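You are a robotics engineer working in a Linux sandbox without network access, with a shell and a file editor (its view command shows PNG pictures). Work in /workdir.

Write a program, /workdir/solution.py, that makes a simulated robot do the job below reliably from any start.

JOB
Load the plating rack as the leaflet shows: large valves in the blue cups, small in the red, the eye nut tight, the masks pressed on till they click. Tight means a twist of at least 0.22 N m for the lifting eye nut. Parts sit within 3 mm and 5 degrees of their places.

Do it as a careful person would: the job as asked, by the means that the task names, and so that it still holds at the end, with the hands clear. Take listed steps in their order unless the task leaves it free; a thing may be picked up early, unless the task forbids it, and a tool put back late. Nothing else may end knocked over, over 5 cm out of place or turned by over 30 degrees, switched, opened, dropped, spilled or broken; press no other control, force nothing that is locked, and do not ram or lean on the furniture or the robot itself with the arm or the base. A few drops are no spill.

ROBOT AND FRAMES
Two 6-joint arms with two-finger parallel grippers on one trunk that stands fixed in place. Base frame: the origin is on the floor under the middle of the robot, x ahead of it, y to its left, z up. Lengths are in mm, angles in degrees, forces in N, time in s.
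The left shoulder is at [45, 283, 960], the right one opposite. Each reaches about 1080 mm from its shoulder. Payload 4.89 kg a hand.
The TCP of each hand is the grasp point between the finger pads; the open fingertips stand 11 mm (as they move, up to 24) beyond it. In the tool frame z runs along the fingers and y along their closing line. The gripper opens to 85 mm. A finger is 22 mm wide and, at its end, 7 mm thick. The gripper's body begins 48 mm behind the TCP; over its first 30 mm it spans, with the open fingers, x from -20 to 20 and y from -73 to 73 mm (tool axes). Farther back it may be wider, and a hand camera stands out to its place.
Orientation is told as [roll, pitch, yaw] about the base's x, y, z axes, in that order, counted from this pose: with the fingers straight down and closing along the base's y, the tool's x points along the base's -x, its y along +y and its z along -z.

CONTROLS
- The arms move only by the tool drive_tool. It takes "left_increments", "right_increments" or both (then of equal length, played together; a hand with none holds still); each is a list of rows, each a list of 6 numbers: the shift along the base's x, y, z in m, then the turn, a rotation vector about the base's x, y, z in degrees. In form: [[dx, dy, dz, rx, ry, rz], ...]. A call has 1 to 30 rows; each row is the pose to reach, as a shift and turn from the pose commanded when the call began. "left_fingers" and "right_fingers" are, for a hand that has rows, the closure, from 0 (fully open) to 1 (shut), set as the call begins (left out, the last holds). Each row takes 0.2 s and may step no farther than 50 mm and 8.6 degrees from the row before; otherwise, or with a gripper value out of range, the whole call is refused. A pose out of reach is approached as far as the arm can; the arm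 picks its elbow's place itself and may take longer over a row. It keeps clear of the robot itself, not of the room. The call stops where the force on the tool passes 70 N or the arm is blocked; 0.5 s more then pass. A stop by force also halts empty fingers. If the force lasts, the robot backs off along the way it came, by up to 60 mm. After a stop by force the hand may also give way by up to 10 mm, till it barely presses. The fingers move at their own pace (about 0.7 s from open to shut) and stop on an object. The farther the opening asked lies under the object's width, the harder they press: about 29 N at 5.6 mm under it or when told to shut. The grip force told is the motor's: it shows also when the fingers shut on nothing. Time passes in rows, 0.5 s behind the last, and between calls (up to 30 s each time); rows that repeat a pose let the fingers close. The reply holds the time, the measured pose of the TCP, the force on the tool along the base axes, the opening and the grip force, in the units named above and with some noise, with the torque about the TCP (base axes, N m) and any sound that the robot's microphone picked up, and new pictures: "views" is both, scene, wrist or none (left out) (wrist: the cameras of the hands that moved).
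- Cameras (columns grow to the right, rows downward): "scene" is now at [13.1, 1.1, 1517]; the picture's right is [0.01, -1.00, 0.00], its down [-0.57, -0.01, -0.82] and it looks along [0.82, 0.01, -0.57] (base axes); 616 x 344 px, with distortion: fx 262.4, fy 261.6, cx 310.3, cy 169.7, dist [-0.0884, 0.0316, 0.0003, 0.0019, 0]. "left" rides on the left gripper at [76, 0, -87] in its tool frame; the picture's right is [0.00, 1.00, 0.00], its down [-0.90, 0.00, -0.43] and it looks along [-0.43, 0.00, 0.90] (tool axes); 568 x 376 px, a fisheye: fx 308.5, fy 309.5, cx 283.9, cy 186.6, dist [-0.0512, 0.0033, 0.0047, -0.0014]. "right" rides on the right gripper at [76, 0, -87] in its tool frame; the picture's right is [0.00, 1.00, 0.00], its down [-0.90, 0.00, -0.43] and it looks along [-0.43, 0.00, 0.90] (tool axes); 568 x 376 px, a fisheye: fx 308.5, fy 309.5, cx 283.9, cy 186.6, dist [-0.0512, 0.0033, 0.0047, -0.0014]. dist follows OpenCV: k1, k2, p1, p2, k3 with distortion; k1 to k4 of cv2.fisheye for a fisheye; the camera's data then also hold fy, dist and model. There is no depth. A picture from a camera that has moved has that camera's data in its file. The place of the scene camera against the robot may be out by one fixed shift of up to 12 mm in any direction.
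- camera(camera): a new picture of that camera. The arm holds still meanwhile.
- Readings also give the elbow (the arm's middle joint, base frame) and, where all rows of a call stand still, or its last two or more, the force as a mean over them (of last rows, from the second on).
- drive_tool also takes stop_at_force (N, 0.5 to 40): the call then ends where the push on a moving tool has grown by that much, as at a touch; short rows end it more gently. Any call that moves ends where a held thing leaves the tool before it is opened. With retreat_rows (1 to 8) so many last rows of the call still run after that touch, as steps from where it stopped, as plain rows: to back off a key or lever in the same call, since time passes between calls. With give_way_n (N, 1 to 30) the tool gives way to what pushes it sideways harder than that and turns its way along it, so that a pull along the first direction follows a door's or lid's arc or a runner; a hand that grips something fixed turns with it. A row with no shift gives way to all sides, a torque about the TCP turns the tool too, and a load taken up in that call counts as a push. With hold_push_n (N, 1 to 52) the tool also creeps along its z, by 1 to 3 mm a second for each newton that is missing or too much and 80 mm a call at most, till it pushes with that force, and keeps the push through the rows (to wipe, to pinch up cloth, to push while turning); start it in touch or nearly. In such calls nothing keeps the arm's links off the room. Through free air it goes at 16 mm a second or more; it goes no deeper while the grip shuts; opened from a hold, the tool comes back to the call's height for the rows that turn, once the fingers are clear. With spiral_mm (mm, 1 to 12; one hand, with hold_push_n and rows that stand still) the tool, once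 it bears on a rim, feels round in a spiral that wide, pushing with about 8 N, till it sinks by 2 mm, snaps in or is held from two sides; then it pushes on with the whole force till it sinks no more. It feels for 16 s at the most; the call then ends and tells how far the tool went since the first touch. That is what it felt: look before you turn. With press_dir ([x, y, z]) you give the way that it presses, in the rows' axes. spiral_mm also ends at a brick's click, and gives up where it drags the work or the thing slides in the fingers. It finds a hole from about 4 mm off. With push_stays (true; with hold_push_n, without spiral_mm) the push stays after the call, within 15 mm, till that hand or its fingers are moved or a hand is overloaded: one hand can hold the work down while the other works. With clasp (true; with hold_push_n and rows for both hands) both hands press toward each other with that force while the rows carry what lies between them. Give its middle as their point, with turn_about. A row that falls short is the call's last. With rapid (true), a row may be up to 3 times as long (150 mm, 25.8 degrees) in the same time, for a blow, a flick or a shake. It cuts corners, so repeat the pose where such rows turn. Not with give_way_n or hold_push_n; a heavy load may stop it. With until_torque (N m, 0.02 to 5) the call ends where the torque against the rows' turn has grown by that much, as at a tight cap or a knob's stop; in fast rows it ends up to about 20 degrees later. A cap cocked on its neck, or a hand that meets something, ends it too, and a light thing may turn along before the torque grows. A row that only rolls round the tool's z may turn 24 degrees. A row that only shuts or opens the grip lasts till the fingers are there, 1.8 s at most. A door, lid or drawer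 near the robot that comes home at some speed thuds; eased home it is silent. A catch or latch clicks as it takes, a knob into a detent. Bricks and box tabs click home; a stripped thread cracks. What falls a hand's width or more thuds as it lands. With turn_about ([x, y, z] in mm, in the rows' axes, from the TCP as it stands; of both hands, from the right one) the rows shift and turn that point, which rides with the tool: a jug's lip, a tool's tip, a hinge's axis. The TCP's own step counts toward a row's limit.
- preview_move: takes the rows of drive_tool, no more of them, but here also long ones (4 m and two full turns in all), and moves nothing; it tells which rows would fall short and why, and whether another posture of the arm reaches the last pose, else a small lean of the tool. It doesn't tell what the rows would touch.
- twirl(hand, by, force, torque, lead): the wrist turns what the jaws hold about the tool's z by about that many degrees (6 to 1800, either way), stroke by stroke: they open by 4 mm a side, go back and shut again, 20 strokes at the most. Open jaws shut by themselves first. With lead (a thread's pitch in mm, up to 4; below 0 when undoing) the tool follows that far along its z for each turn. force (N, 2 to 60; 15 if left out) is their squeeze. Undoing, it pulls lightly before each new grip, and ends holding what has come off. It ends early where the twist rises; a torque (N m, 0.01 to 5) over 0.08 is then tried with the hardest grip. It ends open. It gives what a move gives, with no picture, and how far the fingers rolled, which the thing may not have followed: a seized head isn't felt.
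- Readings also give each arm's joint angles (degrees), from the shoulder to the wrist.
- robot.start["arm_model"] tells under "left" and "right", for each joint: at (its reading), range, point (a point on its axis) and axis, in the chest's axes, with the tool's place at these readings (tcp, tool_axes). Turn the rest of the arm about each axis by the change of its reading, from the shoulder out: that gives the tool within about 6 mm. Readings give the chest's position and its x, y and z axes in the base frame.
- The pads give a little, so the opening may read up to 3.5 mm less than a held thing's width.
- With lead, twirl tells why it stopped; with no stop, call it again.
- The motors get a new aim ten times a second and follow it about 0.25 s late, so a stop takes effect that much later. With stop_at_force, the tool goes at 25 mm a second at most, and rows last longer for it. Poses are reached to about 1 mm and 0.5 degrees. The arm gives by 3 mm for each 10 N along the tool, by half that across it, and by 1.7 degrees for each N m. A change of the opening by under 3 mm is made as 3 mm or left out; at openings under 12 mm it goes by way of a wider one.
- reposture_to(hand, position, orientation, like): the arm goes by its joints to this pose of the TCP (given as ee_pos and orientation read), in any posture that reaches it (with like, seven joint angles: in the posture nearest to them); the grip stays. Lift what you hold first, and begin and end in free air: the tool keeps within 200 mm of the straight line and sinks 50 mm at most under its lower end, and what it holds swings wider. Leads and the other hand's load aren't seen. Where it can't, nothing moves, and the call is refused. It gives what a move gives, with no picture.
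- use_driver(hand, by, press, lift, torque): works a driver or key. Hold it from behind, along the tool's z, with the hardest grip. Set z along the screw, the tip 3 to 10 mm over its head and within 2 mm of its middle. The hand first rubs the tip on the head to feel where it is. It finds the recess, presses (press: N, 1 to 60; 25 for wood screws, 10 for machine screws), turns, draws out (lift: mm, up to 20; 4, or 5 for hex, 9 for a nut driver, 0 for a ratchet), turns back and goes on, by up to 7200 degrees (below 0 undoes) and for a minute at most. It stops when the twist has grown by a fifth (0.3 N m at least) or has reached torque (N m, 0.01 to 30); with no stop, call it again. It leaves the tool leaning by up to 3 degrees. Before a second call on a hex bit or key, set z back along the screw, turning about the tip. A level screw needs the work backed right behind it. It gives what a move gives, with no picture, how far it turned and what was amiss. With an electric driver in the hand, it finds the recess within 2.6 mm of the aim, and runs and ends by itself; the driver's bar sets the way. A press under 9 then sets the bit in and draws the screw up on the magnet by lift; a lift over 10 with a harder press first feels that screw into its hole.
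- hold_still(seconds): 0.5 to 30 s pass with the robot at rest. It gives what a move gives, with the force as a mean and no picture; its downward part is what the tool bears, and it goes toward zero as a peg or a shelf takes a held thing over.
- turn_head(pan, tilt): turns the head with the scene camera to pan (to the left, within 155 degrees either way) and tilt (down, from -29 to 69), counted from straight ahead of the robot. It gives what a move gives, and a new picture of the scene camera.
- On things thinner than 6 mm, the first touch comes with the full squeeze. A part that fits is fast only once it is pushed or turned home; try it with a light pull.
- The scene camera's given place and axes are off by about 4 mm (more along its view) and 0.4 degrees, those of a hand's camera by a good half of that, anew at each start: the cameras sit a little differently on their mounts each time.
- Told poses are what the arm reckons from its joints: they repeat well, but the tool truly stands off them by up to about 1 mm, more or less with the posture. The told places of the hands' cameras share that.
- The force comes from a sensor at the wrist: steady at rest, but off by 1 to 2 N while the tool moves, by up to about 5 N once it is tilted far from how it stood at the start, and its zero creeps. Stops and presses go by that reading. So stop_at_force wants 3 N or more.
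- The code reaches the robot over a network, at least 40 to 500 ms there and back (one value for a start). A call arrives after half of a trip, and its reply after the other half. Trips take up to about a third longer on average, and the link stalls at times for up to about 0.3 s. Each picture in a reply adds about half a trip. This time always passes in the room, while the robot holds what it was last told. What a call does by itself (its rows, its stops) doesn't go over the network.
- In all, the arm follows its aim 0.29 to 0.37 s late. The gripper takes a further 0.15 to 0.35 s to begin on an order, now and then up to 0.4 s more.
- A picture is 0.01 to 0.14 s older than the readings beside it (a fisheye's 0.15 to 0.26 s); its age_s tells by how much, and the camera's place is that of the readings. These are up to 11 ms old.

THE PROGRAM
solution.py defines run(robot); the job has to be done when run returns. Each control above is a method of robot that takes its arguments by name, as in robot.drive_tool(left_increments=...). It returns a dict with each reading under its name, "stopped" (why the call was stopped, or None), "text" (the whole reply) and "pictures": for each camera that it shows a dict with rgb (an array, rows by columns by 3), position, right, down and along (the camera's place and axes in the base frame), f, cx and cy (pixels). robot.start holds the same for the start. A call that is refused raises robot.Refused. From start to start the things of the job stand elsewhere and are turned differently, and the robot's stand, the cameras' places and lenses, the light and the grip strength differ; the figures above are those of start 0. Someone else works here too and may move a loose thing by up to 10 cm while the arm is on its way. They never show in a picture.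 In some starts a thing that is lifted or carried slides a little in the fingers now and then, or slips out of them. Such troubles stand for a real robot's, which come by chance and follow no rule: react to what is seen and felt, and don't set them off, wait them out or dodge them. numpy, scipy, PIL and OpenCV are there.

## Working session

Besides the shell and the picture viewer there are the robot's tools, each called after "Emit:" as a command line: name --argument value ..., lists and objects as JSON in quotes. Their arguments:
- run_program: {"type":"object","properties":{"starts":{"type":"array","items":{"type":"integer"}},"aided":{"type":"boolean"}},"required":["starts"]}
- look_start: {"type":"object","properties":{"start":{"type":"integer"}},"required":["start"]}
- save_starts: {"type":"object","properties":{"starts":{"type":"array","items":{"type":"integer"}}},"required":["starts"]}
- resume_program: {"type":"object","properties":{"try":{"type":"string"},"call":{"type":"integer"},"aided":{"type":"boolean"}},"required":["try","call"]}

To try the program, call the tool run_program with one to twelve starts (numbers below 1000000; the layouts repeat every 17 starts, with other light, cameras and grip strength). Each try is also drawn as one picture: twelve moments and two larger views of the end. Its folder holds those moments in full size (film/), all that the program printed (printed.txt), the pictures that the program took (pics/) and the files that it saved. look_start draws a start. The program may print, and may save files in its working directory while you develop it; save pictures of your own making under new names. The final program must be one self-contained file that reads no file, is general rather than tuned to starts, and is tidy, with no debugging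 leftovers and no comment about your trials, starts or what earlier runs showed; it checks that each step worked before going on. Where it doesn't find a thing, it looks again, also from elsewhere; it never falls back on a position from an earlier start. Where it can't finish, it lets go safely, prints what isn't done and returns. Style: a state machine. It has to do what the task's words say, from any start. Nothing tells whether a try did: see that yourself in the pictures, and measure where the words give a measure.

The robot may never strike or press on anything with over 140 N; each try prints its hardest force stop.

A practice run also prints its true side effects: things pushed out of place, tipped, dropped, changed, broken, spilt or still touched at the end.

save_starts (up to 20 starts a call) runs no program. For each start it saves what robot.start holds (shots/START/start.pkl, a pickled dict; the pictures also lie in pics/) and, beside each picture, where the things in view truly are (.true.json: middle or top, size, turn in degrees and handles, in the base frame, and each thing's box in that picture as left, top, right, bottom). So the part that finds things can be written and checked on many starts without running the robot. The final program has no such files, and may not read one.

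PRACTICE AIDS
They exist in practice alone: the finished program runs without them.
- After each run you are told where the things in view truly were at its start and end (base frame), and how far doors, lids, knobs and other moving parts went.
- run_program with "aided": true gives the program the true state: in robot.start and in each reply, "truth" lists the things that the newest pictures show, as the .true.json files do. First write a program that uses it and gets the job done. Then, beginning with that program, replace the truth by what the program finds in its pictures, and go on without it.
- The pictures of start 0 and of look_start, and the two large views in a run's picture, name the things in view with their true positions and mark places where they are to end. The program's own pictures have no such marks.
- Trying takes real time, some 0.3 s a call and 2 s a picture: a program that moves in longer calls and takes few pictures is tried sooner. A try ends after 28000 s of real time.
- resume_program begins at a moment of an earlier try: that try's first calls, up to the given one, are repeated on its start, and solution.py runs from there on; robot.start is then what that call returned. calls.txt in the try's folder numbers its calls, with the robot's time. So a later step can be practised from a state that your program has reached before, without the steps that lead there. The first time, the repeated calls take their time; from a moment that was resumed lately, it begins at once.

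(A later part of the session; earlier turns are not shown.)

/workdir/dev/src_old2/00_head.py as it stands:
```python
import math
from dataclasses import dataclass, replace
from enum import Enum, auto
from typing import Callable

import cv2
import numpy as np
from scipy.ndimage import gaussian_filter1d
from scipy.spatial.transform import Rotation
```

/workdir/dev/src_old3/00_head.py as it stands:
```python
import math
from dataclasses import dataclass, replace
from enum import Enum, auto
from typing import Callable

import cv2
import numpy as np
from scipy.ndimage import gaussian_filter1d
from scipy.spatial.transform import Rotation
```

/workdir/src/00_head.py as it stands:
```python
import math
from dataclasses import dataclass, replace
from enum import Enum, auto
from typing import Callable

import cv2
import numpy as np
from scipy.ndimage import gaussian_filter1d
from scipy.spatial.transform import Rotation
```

```bash
cd /workdir && ls && wc -l src/*.py && cat dev/build.py
```

```text
dev
pics
runs
shots
solution.py
src
start0
tab.py
   10 src/00_head.py
  311 src/10_view.py
  340 src/20_parts.py
  166 src/30_fallen.py
  189 src/40_arm.py
  681 src/50_job.py
 1697 total
"""build.py final | build.py dev [stop=STATE] [resume=state.pkl] [calls=N] [wall=S] [extra=file]"""
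import sys, glob, base64, pickle
opt = dict(a.split('=') for a in sys.argv[2:])
src = ''
for f in sorted(glob.glob('/workdir/src/*.py')):
    t = open(f).read().strip('\n')
    src += t + ('\n\n' if f.endswith('00_head.py') else '\n\n\n')
src = src.rstrip('\n') + '\n'
if sys.argv[1] == 'final':
    src = ''.join(l for l in src.splitlines(True) if not l.rstrip().endswith('#dbg'))
else:
    res = base64.b64encode(open(opt['resume'], 'rb').read()).decode() if 'resume' in opt else ''
    model = pickle.load(open('/workdir/shots/3/start.pkl', 'rb'))['arm_model']
    src += f"\nCALLS={opt.get('calls', 1500)}; WALL={opt.get('wall', 3000)}; STOP_AT={opt.get('stop', '')!r}; RESUME={res!r}\nARM_MODEL={model!r}\n"
    src += open('/workdir/dev/harness.py').read()
    if 'extra' in opt: src += open(opt['extra']).read()
compile(src, 'solution.py', 'exec')
open('/workdir/solution.py', 'w').write(src)
print(len(src.splitlines()), 'lines')
```

```bash
cd /workdir && cat src/00_head.py src/10_view.py
```

```text
import math
from dataclasses import dataclass, replace
from enum import Enum, auto
from typing import Callable

import cv2
import numpy as np
from scipy.ndimage import gaussian_filter1d
from scipy.spatial.transform import Rotation

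# ---------------------------------------------------------------- geometry

UP = np.array([0.0, 0.0, 1.0])
FINGERS_DOWN = np.diag([-1.0, 1.0, -1.0])
FULL_GAP = 85.0
FINGERTIP = 23.4            # how far the shut fingers stand beyond the TCP


def fingertip(gap):
    return FINGERTIP - 12 * (gap / FULL_GAP) ** 2


def turn(rotvec_deg):
    return Rotation.from_rotvec(np.radians(rotvec_deg)).as_matrix()


def rotvec(matrix):
    return np.degrees(Rotation.from_matrix(matrix).as_rotvec())


def unit(v):
    return v / (np.linalg.norm(v, axis=-1, keepdims=True) + 1e-12)


def heading(deg):
    return np.array([math.cos(math.radians(deg)), math.sin(math.radians(deg)), 0.0])


def bearing(v):
    return math.degrees(math.atan2(v[1], v[0]))


def wrap(deg, period=360.0):
    return (deg + period / 2) % period - period / 2


def flat_distance(a, b):
    return math.hypot(a[0] - b[0], a[1] - b[1])


def at_height(p, z):
    return np.array([p[0], p[1], z], float)


def attitude(yaw, tilt=0.0):
    """Tool axes with level jaws and the fingers leaning by tilt towards yaw."""
    return turn(yaw * UP) @ turn([0.0, -tilt, 0.0]) @ FINGERS_DOWN


class Pose:
    """A rigid placement: point p and axes R (columns)."""

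    def __init__(self, p, R=None):
        self.p = np.array(p, float)
        self.R = np.eye(3) if R is None else R

    def __matmul__(self, other):
        return Pose(self.place(other.p), self.R @ other.R)

    def place(self, local):
        return np.asarray(local, float) @ self.R.T + self.p

    def inverse(self):
        return Pose(-self.R.T @ self.p, self.R.T)

    def moved(self, step, pivot=0.0):
        """Shifted by step[:3] and turned by step[3:], in base axes, about the point pivot up its own z."""
        R = turn(step[3:]) @ self.R
        return Pose(self.p + step[:3] + pivot * (self.R[:, 2] - R[:, 2]), R)

    def raised(self, dz):
        return Pose(self.p + dz * UP, self.R)

    @property
    def yaw(self):
        return bearing(self.R[:, 0])

    @property
    def lean(self):
        return math.degrees(math.acos(min(1.0, max(-1.0, self.R[2, 2]))))


# ---------------------------------------------------------------- pictures

RED = (1.0, -1.0, 0.0)
BLUE = (0.0, -1.0, 1.0)
GREEN = (-1.0, 1.0, 0.0)
YELLOW = (0.6, 0.4, -1.0)
BRIGHT = (0.33, 0.34, 0.33)
DARK = (-0.33, -0.34, -0.33)


class View:
    """A fisheye picture of a hand camera; mount corrects the camera's told place."""

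    def __init__(self, picture, mount, tool, gap):
        self.rgb = np.asarray(picture["rgb"], np.float32)
        self.focal = np.array([picture["f"], picture["fy"]])
        self.centre = np.array([picture["cx"], picture["cy"]])
        self.dist = np.asarray(picture["dist"], float)
        axes = np.array([picture["right"], picture["down"], picture["along"]], float).T
        self.told = Pose(picture["position"], Rotation.from_matrix(axes).as_matrix())
        self.tool, self.gap = tool, gap
        self.set_mount(mount)

    def set_mount(self, mount):
        self.camera = self.told @ Pose(mount[:3], turn(mount[3:]))

    def stretch(self, angle):
        q, k = angle * angle, self.dist
        return 1 + q * (k[0] + q * (k[1] + q * (k[2] + q * k[3])))

    def project(self, points):
        c = (points - self.camera.p) @ self.camera.R
        off_axis = np.hypot(c[..., 0], c[..., 1]) + 1e-9
        angle = np.arctan2(off_axis, c[..., 2])
        return self.centre + self.focal * c[..., :2] * (angle * self.stretch(angle) / off_axis)[..., None]

    def on_plane(self, pixels, z):
        """Where the rays through these pixels meet the level plane at z."""
        xy = (np.asarray(pixels, float) - self.centre) / self.focal
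        radius = np.linalg.norm(xy, axis=-1) + 1e-9
        angle = radius
        for _ in range(8):
            angle = radius / self.stretch(angle)
        rays = np.concatenate([xy * (np.sin(angle) / radius)[..., None], np.cos(angle)[..., None]], -1)
        rays = rays @ self.camera.R.T
        return self.camera.p + rays * ((z - self.camera.p[2]) / rays[..., 2])[..., None]

    def shows(self, pixels, margin=4):
        size = np.array(self.rgb.shape[1::-1])
        return np.all((pixels > margin) & (pixels < size - 1 - margin), -1)

    def behind_fingers(self, points):
        """Which points the fingers hide, or all but touch in the picture."""
        eye, points = self.tool.inverse().place(self.camera.p), self.tool.inverse().place(points)
        tips = fingertip(self.gap) + 0.5
        hidden = np.zeros(points.shape[:-1], bool)
        for face in (11.5, 0.0, -11.0):
            share = (eye[0] - face) / np.maximum(eye[0] - points[..., 0], eye[0] - face)
            y, z = (eye[k] + share * (points[..., k] - eye[k]) for k in (1, 2))
            aside, width = np.abs(y) - self.gap / 2, 15 + 0.5 * np.maximum(tips - 16 - z, 0)
            hidden |= (points[..., 0] < 12) & (z < tips) & (-1.5 < aside) & (aside < width)
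        return hidden

    def sample(self, pixels):
        grid = np.asarray(pixels, np.float32)
        return cv2.remap(self.rgb, grid[..., 0], grid[..., 1], cv2.INTER_LINEAR,
                         borderMode=cv2.BORDER_REPLICATE)


# ---------------------------------------------------------------- outlines

class Edges:
    """Points on a part's outline, each with its tangent, the way out of the part, and the
    colour in which the part exceeds its background there (zero where either may)."""

    def __init__(self, points, along, out, colour):
        self.points, self.along, self.out = points, along, out
        self.colour = np.broadcast_to(np.zeros(3) if colour is None else colour, points.shape)

    @staticmethod
    def join(pieces):
        return Edges(*(np.concatenate([getattr(piece, name) for piece in pieces])
                       for name in ("points", "along", "out", "colour")))

    def only(self, keep):
        return Edges(self.points[keep], self.along[keep], self.out[keep], self.colour[keep])


def rim(eye, centre, radius, colour, wall=None, bore=False, count=32):
    """A level circle. With wall True or False, only where its wall does or doesn't face the eye."""
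    angles = (np.arange(count) + 0.5) * 2 * np.pi / count
    radial = np.stack([np.cos(angles), np.sin(angles), np.zeros(count)], 1)
    edges = Edges(np.asarray(centre) + radius * radial, np.cross(UP, radial),
                  -radial if bore else radial, colour)
    if wall is None:
        return edges
    return edges.only((np.sum(edges.out * (eye - edges.points), 1) > 0) == wall)


def flanks(eye, centre, radius, height, colour, count=8):
    """The two straight sides of an upright cylinder, as the eye sees them."""
    towards = at_height(eye - np.asarray(centre), 0.0)
    spread = math.degrees(math.acos(min(1.0, radius / (np.linalg.norm(towards) + 1e-9))))
    out = np.repeat([heading(bearing(towards) + side * spread) for side in (1, -1)], count, 0)
    rise = np.tile((np.arange(count) + 0.5) * height / count, 2)[:, None] * UP
    edges = Edges(np.asarray(centre) + radius * out + rise, np.tile(UP, (2 * count, 1)), out, colour)
    return edges.only(np.full(2 * count, spread > 30))


def cylinder(eye, centre, radius, height, colour, bore=False, count=32):
    """The two ends of the silhouette of an upright cylinder, or of a shallow bore."""
    top = np.asarray(centre) + height * UP
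    return Edges.join([rim(eye, top, radius, colour, bool(eye[2] < top[2]), bore, count),
                       rim(eye, centre, radius, colour, bool(eye[2] > centre[2]), bore, count)])


def lathe(eye, profile, colour):
    """The silhouette, from any side, of a turned part whose wall runs through these (radius, height) points."""
    corners = np.array([(0, profile[0][1]), *profile, (0, profile[-1][1])], float)
    steps = np.diff(corners, axis=0)
    normals = unit(steps[:, ::-1] * [1, -1])
    # A band faces the eye where the cosine of the angle from the eye's bearing passes its limit.
    limits = np.sum(normals * (corners[1:] - [0, eye[2]]), 1) / (normals[:, 0] * math.hypot(*eye[:2]) + 1e-9)
    pieces = []
    for band in range(1, len(steps)):
        ring = rim(eye, corners[band, 1] * UP, corners[band, 0], colour, count=int(10 + 2 * corners[band, 0]))
        facing = ring.out @ heading(bearing(eye))
        ring.out = ring.out * normals[band - 1:band + 1, 0].sum() + UP * normals[band - 1:band + 1, 1].sum()
        pieces.append(ring.only((facing > limits[band - 1]) != (facing > limits[band])))
        count = math.ceil(np.linalg.norm(steps[band]) / 3)
        for side in (1, -1) if abs(limits[band]) < 1 else ():
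            axes = np.array([heading(bearing(eye) + side * math.degrees(math.acos(limits[band]))), UP])
            points = corners[band] + (np.arange(count)[:, None] + 0.5) / count * steps[band]
            pieces.append(Edges(points @ axes, np.tile(unit(steps[band]) @ axes, (count, 1)),
                                np.tile(normals[band] @ axes, (count, 1)), colour))
    return Edges.join(pieces)


def wire(eye, points, along, radius, colour):
    """The two sides of a round wire through the points."""
    out = unit(np.cross(along, eye - points))
    return Edges.join([Edges(points + side * radius * out, along, side * out, colour) for side in (1, -1)])


def behind(eye, points, centre, radius, height):
    """Which points an upright cylinder hides from the eye."""
    sight = eye - points
    rise = np.where(np.abs(sight[:, 2]) < 1e-6, 1e-6, sight[:, 2])
    ends = np.clip((centre[2] + np.array([[0.0], [height]]) - points[:, 2]) / rise, 0, 1)
    offset = np.asarray(centre[:2]) - points[:, :2]
    nearest = np.sum(offset * sight[:, :2], 1) / (np.sum(sight[:, :2] ** 2, 1) + 1e-9)
    nearest = np.clip(nearest, ends.min(0), ends.max(0))
    passes = np.linalg.norm(nearest[:, None] * sight[:, :2] - offset, axis=1) < radius
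    return passes & (ends.max(0) > ends.min(0))


# ---------------------------------------------------------------- fitting outlines to pictures

class Match:
    """The edges of a picture that lie nearest to an outline, within reach pixels of it."""

    STEP = 0.5

    def __init__(self, view, outline, pose, reach):
        edges = outline(pose.inverse().place(view.camera.p))
        placed = pose.place(edges.points)
        edges = edges.only(view.shows(view.project(placed)) & ~view.behind_fingers(placed))
        self.view, self.points = view, edges.points
        pixels = view.project(pose.place(edges.points))
        along = unit(view.project(pose.place(edges.points + 0.1 * edges.along)) - pixels)
        out = view.project(pose.place(edges.points + 0.1 * edges.out)) - pixels
        normal = along[:, ::-1] * [1, -1]
        self.normal = normal * np.sign(np.sum(normal * out, 1, keepdims=True))
        self.pixels, self.strength = pixels, np.zeros(len(pixels))
        if len(pixels):
            self.search(edges.colour, along, reach)

    def search(self, colour, along, reach):
        steps = np.arange(-reach - 2, reach + 2.01, self.STEP)
        line = self.pixels[:, None] + steps[None, :, None] * self.normal[:, None]
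        profile = sum(self.view.sample(line + side * along[:, None]) for side in (-1, 0, 1)) / 3
        slope = -gaussian_filter1d(profile, 1.3, axis=1, order=1) / self.STEP
        drop = np.where(colour.any(1)[:, None], np.einsum("nsc,nc->ns", slope, colour),
                        np.linalg.norm(slope, axis=2) / math.sqrt(3))
        peak = (drop[:, 1:-1] >= drop[:, :-2]) & (drop[:, 1:-1] > drop[:, 2:])
        nearness = np.exp(-0.5 * (steps[1:-1] / reach) ** 2) * (np.abs(steps[1:-1]) <= reach)
        merit = np.maximum(drop[:, 1:-1], 0) * peak * nearness
        rows, best = np.arange(len(drop)), merit.argmax(1) + 1
        before, top, after = (drop[rows, best + k] for k in (-1, 0, 1))
        fine = np.clip(0.5 * (before - after) / np.minimum(before - 2 * top + after, -1e-6), -0.5, 0.5)
        self.pixels = self.pixels + (steps[best] + fine * self.STEP)[:, None] * self.normal
        self.strength = np.where(merit.max(1) > 0, top, 0.0)

    @property
    def weight(self):
        return np.clip((self.strength - 1.5) / 4.5, 0, 1)

    def misfit(self, pose):
        return np.sum((self.view.project(pose.place(self.points)) - self.pixels) * self.normal, 1)


def solve(residuals, weights, start, spread, tolerance):
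    """Robust Gauss-Newton; each unknown is drawn to zero within its spread (0: it stays)."""
    free = np.flatnonzero(spread)
    x = np.array(start, float)
    prior = np.diag((0.5 / np.asarray(spread, float)[free]) ** 2)
    for _ in range(3):
        r = residuals(x)
        slopes = np.stack([(residuals(x + 0.01 * np.eye(len(x))[k]) - r) / 0.01 for k in free], 1)
        weighted = slopes.T * (weights / (1 + (r / tolerance) ** 2) ** 2)
        x[free] -= np.linalg.solve(weighted @ slopes + prior, weighted @ r + prior @ x[free])
    return x


def agreement(matches, pose):
    """The share of an outline that lies on edges of the pictures."""
    good = np.concatenate([m.weight * np.exp(-(m.misfit(pose) / 0.9) ** 2) for m in matches])
    return good.sum() / max(len(good), 20)


def fit(views, outline, pose, spread, reaches=(5, 3, 2, 2), pivot=0.0):
    """Moves a pose till its outline lies on the pictures' edges; gives the pose and its agreement."""
    step, matches = np.zeros(6), []
    for reach in reaches:
        matches = [Match(view, outline, pose.moved(step, pivot), reach) for view in views]
        step = solve(lambda x: np.concatenate([m.misfit(pose.moved(x, pivot)) for m in matches]),
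                     np.concatenate([m.weight for m in matches]), step, spread, reach / 2)
    return pose.moved(step, pivot), agreement(matches, pose.moved(step, pivot))
```

```bash
cd /workdir && cat src/20_parts.py
```

```text
# ---------------------------------------------------------------- the parts (mm, origin under the middle)

ORIGIN = np.zeros(3)
CUP_CIRCLE = 60.0
FOOT_RADIUS, FOOT_TOP, CUP_DEPTH, POST_TOP = 85.0, 12.0, 6.0, 117.0
SLEEVE_LENGTH, VALVE_LENGTH, HUB_LENGTH, MASK_LENGTH = 58.0, 104.0, 34.0, 23.0
STEM_RADIUS = 3.3
TRAY_FLOOR, PLATE_TOP = 4.0, 8.0
SPIDER_SEAT = FOOT_TOP + SLEEVE_LENGTH
NUT_SEAT = SPIDER_SEAT + HUB_LENGTH
STEM_TOP = FOOT_TOP + VALVE_LENGTH


def cup_centre(cup):
    """Cups are numbered round the foot; the even ones are blue."""
    return CUP_CIRCLE * heading(45 * cup) + FOOT_TOP * UP


def foot_outline(eye, filled=()):
    pieces = [rim(eye, FOOT_TOP * UP, FOOT_RADIUS, GREEN, False, count=96)]
    for cup in range(8):
        colour, outer = (BLUE, 22.0) if cup % 2 == 0 else (RED, 18.0)
        pieces.append(cylinder(eye, cup_centre(cup), outer, CUP_DEPTH, colour))
        if cup not in filled:
            pieces.append(cylinder(eye, cup_centre(cup), outer - 3.25, CUP_DEPTH, colour, bore=True))
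    edges = Edges.join(pieces)
    return edges.only(~behind(eye, edges.points, ORIGIN, 7, POST_TOP))


def bare_foot_outline(eye):
    return Edges.join([foot_outline(eye), flanks(eye, 30 * UP, 5, 70, RED, 35), flanks(eye, 106 * UP, 4, 9, RED, 9)])


def sleeve_outline(eye):
    top = SLEEVE_LENGTH * UP
    return Edges.join([rim(eye, top, 11, None), rim(eye, top, 5.5, BRIGHT, False, True, 24),
                       flanks(eye, ORIGIN, 11, SLEEVE_LENGTH, None), rim(eye, ORIGIN, 11, None, True)])


def stem_outline(eye):
    return Edges.join([flanks(eye, 24 * UP, STEM_RADIUS, 70, None, 12),
                       rim(eye, VALVE_LENGTH * UP, STEM_RADIUS, None, False, count=12)])


def valve_outline(radius):
    def outline(eye):
        head = cylinder(eye, ORIGIN, radius, 1.3, None, count=48)
        return Edges.join([head.only(~behind(eye, head.points, ORIGIN, STEM_RADIUS + 1, VALVE_LENGTH)),
                           stem_outline(eye)])
    return outline


def spider_outline(eye):
    pieces = []
    for arm in range(8):
        way = heading(45 * arm)
        ring = cylinder(eye, CUP_CIRCLE * way, 9.3, 5.5, None, count=20)
        pieces.append(ring.only(ring.out @ way > -0.7))
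        for out in (heading(45 * arm + 90), heading(45 * arm - 90)):
            points = np.linspace(24, 46, 4)[:, None] * way + 3.2 * out
            points = points + 5.3 * UP * ((eye - points) @ out < 0)[:, None]
            pieces.append(Edges(points, np.tile(way, (4, 1)), np.tile(out, (4, 1)), None))
    star = Edges.join(pieces)
    return Edges.join([star.only(~behind(eye, star.points, ORIGIN, 13, HUB_LENGTH)),
                       rim(eye, HUB_LENGTH * UP, 12, None, count=24), flanks(eye, 12 * UP, 12, 20, None, 4)])


def nut_ring(eye):
    """The nut's ring stands in the y-z plane."""
    angles = np.radians(np.arange(-30, 211, 12))
    radial = np.stack([0 * angles, np.cos(angles), np.sin(angles)], 1)
    return wire(eye, 31 * UP + 13.8 * radial, np.cross([1, 0, 0], radial), 3.5, YELLOW)


def nut_outline(eye):
    return Edges.join([nut_ring(eye), flanks(eye, ORIGIN, 11.3, 10, YELLOW, 4), rim(eye, ORIGIN, 11.3, YELLOW, True)])


def mask_outline(eye):
    return Edges.join([rim(eye, ORIGIN, 6.45, YELLOW, True, count=24), flanks(eye, ORIGIN, 6.45, 20, YELLOW, 6),
                       rim(eye, 20.7 * UP, 6.45, None, False, count=24)])


# ---------------------------------------------------------------- where parts may be in a picture

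ROUGH_BENCH = 740.0
BENCH_AREA = np.array([[540.0, -640.0], [1200.0, 640.0]])
CELL = 1.5


def in_reach(point):
    return (540 < point[0]) & (point[0] < 1110) & (abs(point[1]) < 640)


def flatten(view, z):
    """The picture as a map of the level plane at z, and which of its cells are in sight."""
    x, y = np.meshgrid(*(np.arange(low, high, CELL) for low, high in BENCH_AREA.T), indexing="ij")
    points = np.stack([x, y, np.full_like(x, z)], -1)
    pixels = view.project(points)
    return view.sample(pixels), view.shows(pixels) & ~view.behind_fingers(points) & in_reach(points.T).T


def channel(image, colour):
    return image @ np.array(colour, np.float32)


def peaks(score, count, floor, apart=9):
    """The cells of a map's highest local maxima."""
    cells = np.argwhere((score >= cv2.dilate(score, np.ones((apart, apart), np.uint8))) & (score > floor))
    return [tuple(cell) for cell in cells[np.argsort(-score[tuple(cells.T)])[:count]]]


def cell_pose(cell, z, yaw=0.0):
    return Pose(at_height(BENCH_AREA[0] + CELL * np.array(cell), z), turn(yaw * UP))


def stencil(radius):
    steps = CELL * np.arange(-int(radius / CELL), int(radius / CELL) + 1)
    return np.stack(np.meshgrid(steps, steps, indexing="ij"), -1)


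def correlate(image, pattern):
    pattern = cv2.GaussianBlur(pattern.astype(np.float32), (0, 0), 0.8)
    half = len(pattern) // 2
    padded = cv2.copyMakeBorder(image, half, half, half, half, cv2.BORDER_REPLICATE)
    return cv2.matchTemplate(padded, pattern, cv2.TM_CCOEFF_NORMED)


def turned_guesses(image, seen, pattern, yaws, z, floor):
    scores = np.array([correlate(image, pattern(yaw)) for yaw in yaws])
    return [cell_pose(cell, z, yaws[scores[(slice(None), *cell)].argmax()])
            for cell in peaks(scores.max(0) * seen, 3, floor, 31)]


def guess_foot(view, bench):
    def pattern(yaw):
        rings = np.zeros(stencil(84).shape)
        for cup in range(8):
            distance = np.linalg.norm(stencil(84) - CUP_CIRCLE * heading(yaw + 45 * cup)[:2], axis=-1)
            rings[..., cup % 2] += np.abs(distance - (16.5 if cup % 2 else 20.5)) < 2.5
        return rings

    image, seen = flatten(view, bench + FOOT_TOP + CUP_DEPTH / 2)
    colours = np.clip(np.dstack([channel(image, BLUE), channel(image, RED)]), -10, 60)
    return turned_guesses(colours, seen, pattern, np.arange(0, 90, 7.5), bench, 0.15)


def guess_spider(view, bench):
    def pattern(yaw):
        grid, star = stencil(74), 0
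        for arm in range(8):
            along, across = (grid @ heading(yaw + 45 * arm + side)[:2] for side in (0, 90))
            eye = np.abs(np.hypot(along - CUP_CIRCLE, across) - 7) < 2.8
            star = star | eye | ((along > 0) & (along < 53) & (np.abs(across) < 3.7))
        return star

    image, seen = flatten(view, bench + 4)
    return turned_guesses(channel(image, GREEN), seen, pattern, np.arange(0, 45, 5.0), bench, 0.25)


def guess_sleeve(view, bench):
    distance = np.linalg.norm(stencil(12), axis=-1)
    pattern = np.where(distance < 5, 0.0, np.where(distance < 11, 1.0, 0.7))
    image, seen = flatten(view, bench + SLEEVE_LENGTH)
    grey = channel(image, BRIGHT)
    contrast = cv2.blur(grey, (15, 15)) - cv2.blur(grey, (3, 3))
    return [cell_pose(cell, bench) for cell in peaks(correlate(grey, pattern) * seen * (contrast > 12), 10, 0.45)]


def guess_valves(radius):
    def guess(view, bench):
        image, seen = flatten(view, bench + TRAY_FLOOR)
        grey = np.log(channel(image, BRIGHT) + 15)
        slope = np.dstack([cv2.Sobel(grey, -1, 0, 1), cv2.Sobel(grey, -1, 1, 0)])
        score = np.zeros(grey.shape, np.float32)
        for angle in range(0, 360, 15):
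            way, side = heading(angle)[:2], heading(angle + 90)[:2]
            edge = np.clip(np.abs(channel(slope, way)) - np.abs(channel(slope, side)), 0, 0.5) * seen
            score += np.roll(edge, -np.rint(radius / CELL * way).astype(int), (0, 1)) / 12
        return [cell_pose(cell, bench + TRAY_FLOOR) for cell in peaks(score, 14, 0.3, 15)]
    return guess


def yellow_pixels(view):
    red, green, blue = np.moveaxis(cv2.GaussianBlur(view.rgb, (0, 0), 0.7), -1, 0)
    return ((green - blue > 0.36 * (green + blue) + 6) & (red > green) & (green > 0.55 * red)).astype(np.uint8)


def guess_masks(view, bench):
    depth = cv2.distanceTransform(yellow_pixels(view), cv2.DIST_L2, 5)
    middles = [view.on_plane(cell[::-1], bench + PLATE_TOP + 10)
               for cell in peaks(cv2.GaussianBlur(depth, (0, 0), 2), 30, 1.5, 7)]
    return [Pose(at_height(middle, bench + PLATE_TOP)) for middle in middles]


def guess_nut(view, bench):
    closed = cv2.morphologyEx(yellow_pixels(view), cv2.MORPH_CLOSE, np.ones((5, 5), np.uint8))
    _, _, boxes, centres = cv2.connectedComponentsWithStats(closed)
    guesses = []
    for box, centre in zip(boxes[1:], centres[1:]):
        middle = view.on_plane(centre, bench + 23)
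        area = box[cv2.CC_STAT_AREA] * (np.linalg.norm(middle - view.camera.p) / view.focal[0]) ** 2
        if 330 < area < 2500:
            guesses += [Pose(at_height(middle, bench), turn(yaw * UP)) for yaw in range(0, 180, 30)]
    return guesses


@dataclass(frozen=True)
class Kind:
    name: str
    outline: Callable
    guess: Callable
    height: float
    radius: float
    grip_height: float      # of the TCP over the part's underside
    grip_width: float
    least: float = 0.4      # the agreement from which it counts as seen
    period: float = 0.0     # the turn that leaves it alike; 0 if it is round
    shelf: float = 0.0      # the height of the tray or plate that it comes on

    @property
    def alike(self):
        """The kinds that it may be taken for, itself among them."""
        return VALVES if self in VALVES else (self,)

    def turned_like(self, pose, other):
        """Of the poses that look alike, the one whose yaw is nearest to the other's."""
        by = other.yaw - pose.yaw
        return Pose(pose.p, pose.R @ turn((by - wrap(by, self.period) if self.period else by) * UP))


FOOT = Kind("foot", foot_outline, guess_foot, POST_TOP, FOOT_RADIUS, 88, 10, least=0.3, period=90)
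SLEEVE = Kind("sleeve", sleeve_outline, guess_sleeve, SLEEVE_LENGTH, 11, 64, 22)
LARGE_VALVE = Kind("large valve", valve_outline(18), guess_valves(18), VALVE_LENGTH, 18, 101, 7, shelf=TRAY_FLOOR)
SMALL_VALVE = Kind("small valve", valve_outline(14), guess_valves(14), VALVE_LENGTH, 14, 101, 7, shelf=TRAY_FLOOR)
SPIDER = Kind("spider", spider_outline, guess_spider, HUB_LENGTH, 69.5, 35, 24, least=0.5, period=45)
NUT = Kind("eye nut", nut_outline, guess_nut, 48.5, 17.5, 43, 8, least=0.36, period=180)
NUT_BY_RIM = replace(NUT, grip_height=37, grip_width=35)
MASK = Kind("mask", mask_outline, guess_masks, MASK_LENGTH, 6.5, 33, 13, least=0.56, shelf=PLATE_TOP)
VALVES = (LARGE_VALVE, SMALL_VALVE)
PARTS = (SLEEVE, *VALVES, SPIDER, NUT, MASK)


@dataclass(frozen=True, eq=False)
class Part:
    """A part as it was seen."""
    kind: Kind
    pose: Pose
    score: float = 1.0

    @property
    def is_seen(self):
        return self.score > self.kind.least

    @property
    def has_fallen(self):
        return self.pose.lean > 35

    @property
    def middle(self):
        return self.pose.place(self.kind.height / 2 * UP)

    @property
    def column(self):
        """An upright cylinder round what is tall of it: x, y, top and radius."""
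        if self.has_fallen:
            return (*self.middle[:2], self.middle[2] + self.kind.radius, self.kind.height / 2)
        radius = STEM_RADIUS if self.kind in VALVES else self.kind.radius
        return (*self.pose.p[:2], self.pose.p[2] + self.kind.height, radius)

    def overlaps(self, other):
        cores = [12 if part.kind is SPIDER else part.kind.radius for part in (self, other)]
        return flat_distance(self.middle, other.middle) < 0.8 * sum(cores)


def fit_standing(kind, views, guess, bench):
    """A part standing near a guess, on the bench or on its shelf."""
    spread = np.array([9, 9, 5 if kind is FOOT or len(views) > 1 else 0, 0, 0, 20 if kind.period else 0])
    pose, score = fit(views, kind.outline, guess, spread, (7, 4, 3, 2))
    if kind is FOOT:
        return Part(kind, pose, score)
    level = min((bench, bench + kind.shelf), key=lambda z: abs(pose.p[2] - z) + 0.75 * abs(guess.p[2] - z))
    if abs(pose.p[2] - level) > 5 or score < 0.8 * kind.least:
        return Part(kind, pose, 0.0)
    settled, second = fit(views, kind.outline, Pose(at_height(pose.p, level), pose.R), spread * [1, 1, 0, 1, 1, 1])
    score = max(score, second)
    if kind in VALVES:
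        score = min(score, 0.1 + agreement([Match(view, stem_outline, pose, 2) for view in views], pose))
    return Part(kind, settled, score)


def clearest(parts):
    return sorted(parts, key=lambda part: -part.score)


def distinct(parts):
    """Of parts seen in one place, only the first."""
    kept = []
    for part in parts:
        if not any(part.overlaps(other) for other in kept):
            kept.append(part)
    return kept


def find(kinds, views, bench):
    """The standing parts that the views agree on, the clearest first."""
    found = []
    for kind in kinds:
        for guess in [guess for view in views for guess in kind.guess(view, bench)]:
            if in_reach(guess.p) and not any(part.score > 0.7 and flat_distance(part.pose.p, guess.p) < 6
                                             for part in found):
                found.append(fit_standing(kind, views, guess, bench))
    return distinct(clearest(part for part in found if part.is_seen))


def calibrate(views, bench, bench_spread):
    """The camera's mount and the foot's pose that fit several views of the foot, or None."""
    sightings = [find([FOOT], [view], bench) for view in views]
    if not all(sightings):
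        return None
    poses = [found[0].pose for found in sightings]
    foot = Pose(at_height(poses[0].p, bench), poses[0].R)
    matches = [Match(view, foot_outline, FOOT.turned_like(pose, foot), 3) for view, pose in zip(views, poses)]

    def misfits(x):
        for view in views:
            view.set_mount(x[6:])
        return np.concatenate([match.misfit(foot.moved(x[:6])) for match in matches])

    x = np.zeros(12)
    for reach in (20, 6, 3, 2, 2):
        spread = [20, 20, bench_spread, 0.1, 0.1, 20] + [2.5] * 3 + [0.3] * 3
        x = solve(misfits, np.concatenate([match.weight for match in matches]), x, spread, reach / 2)
        misfits(x)
        if reach <= 6:
            matches = [Match(view, bare_foot_outline, foot.moved(x[:6]), 3) for view in views]
    dbg('calib', x[6:], foot.moved(x[:6]), np.array([agreement([m], foot.moved(x[:6])) for m in matches]))  #dbg
    if min(agreement([match], foot.moved(x[:6])) for match in matches) < 0.45:
        return None
    return x[6:], foot.moved(x[:6])
```

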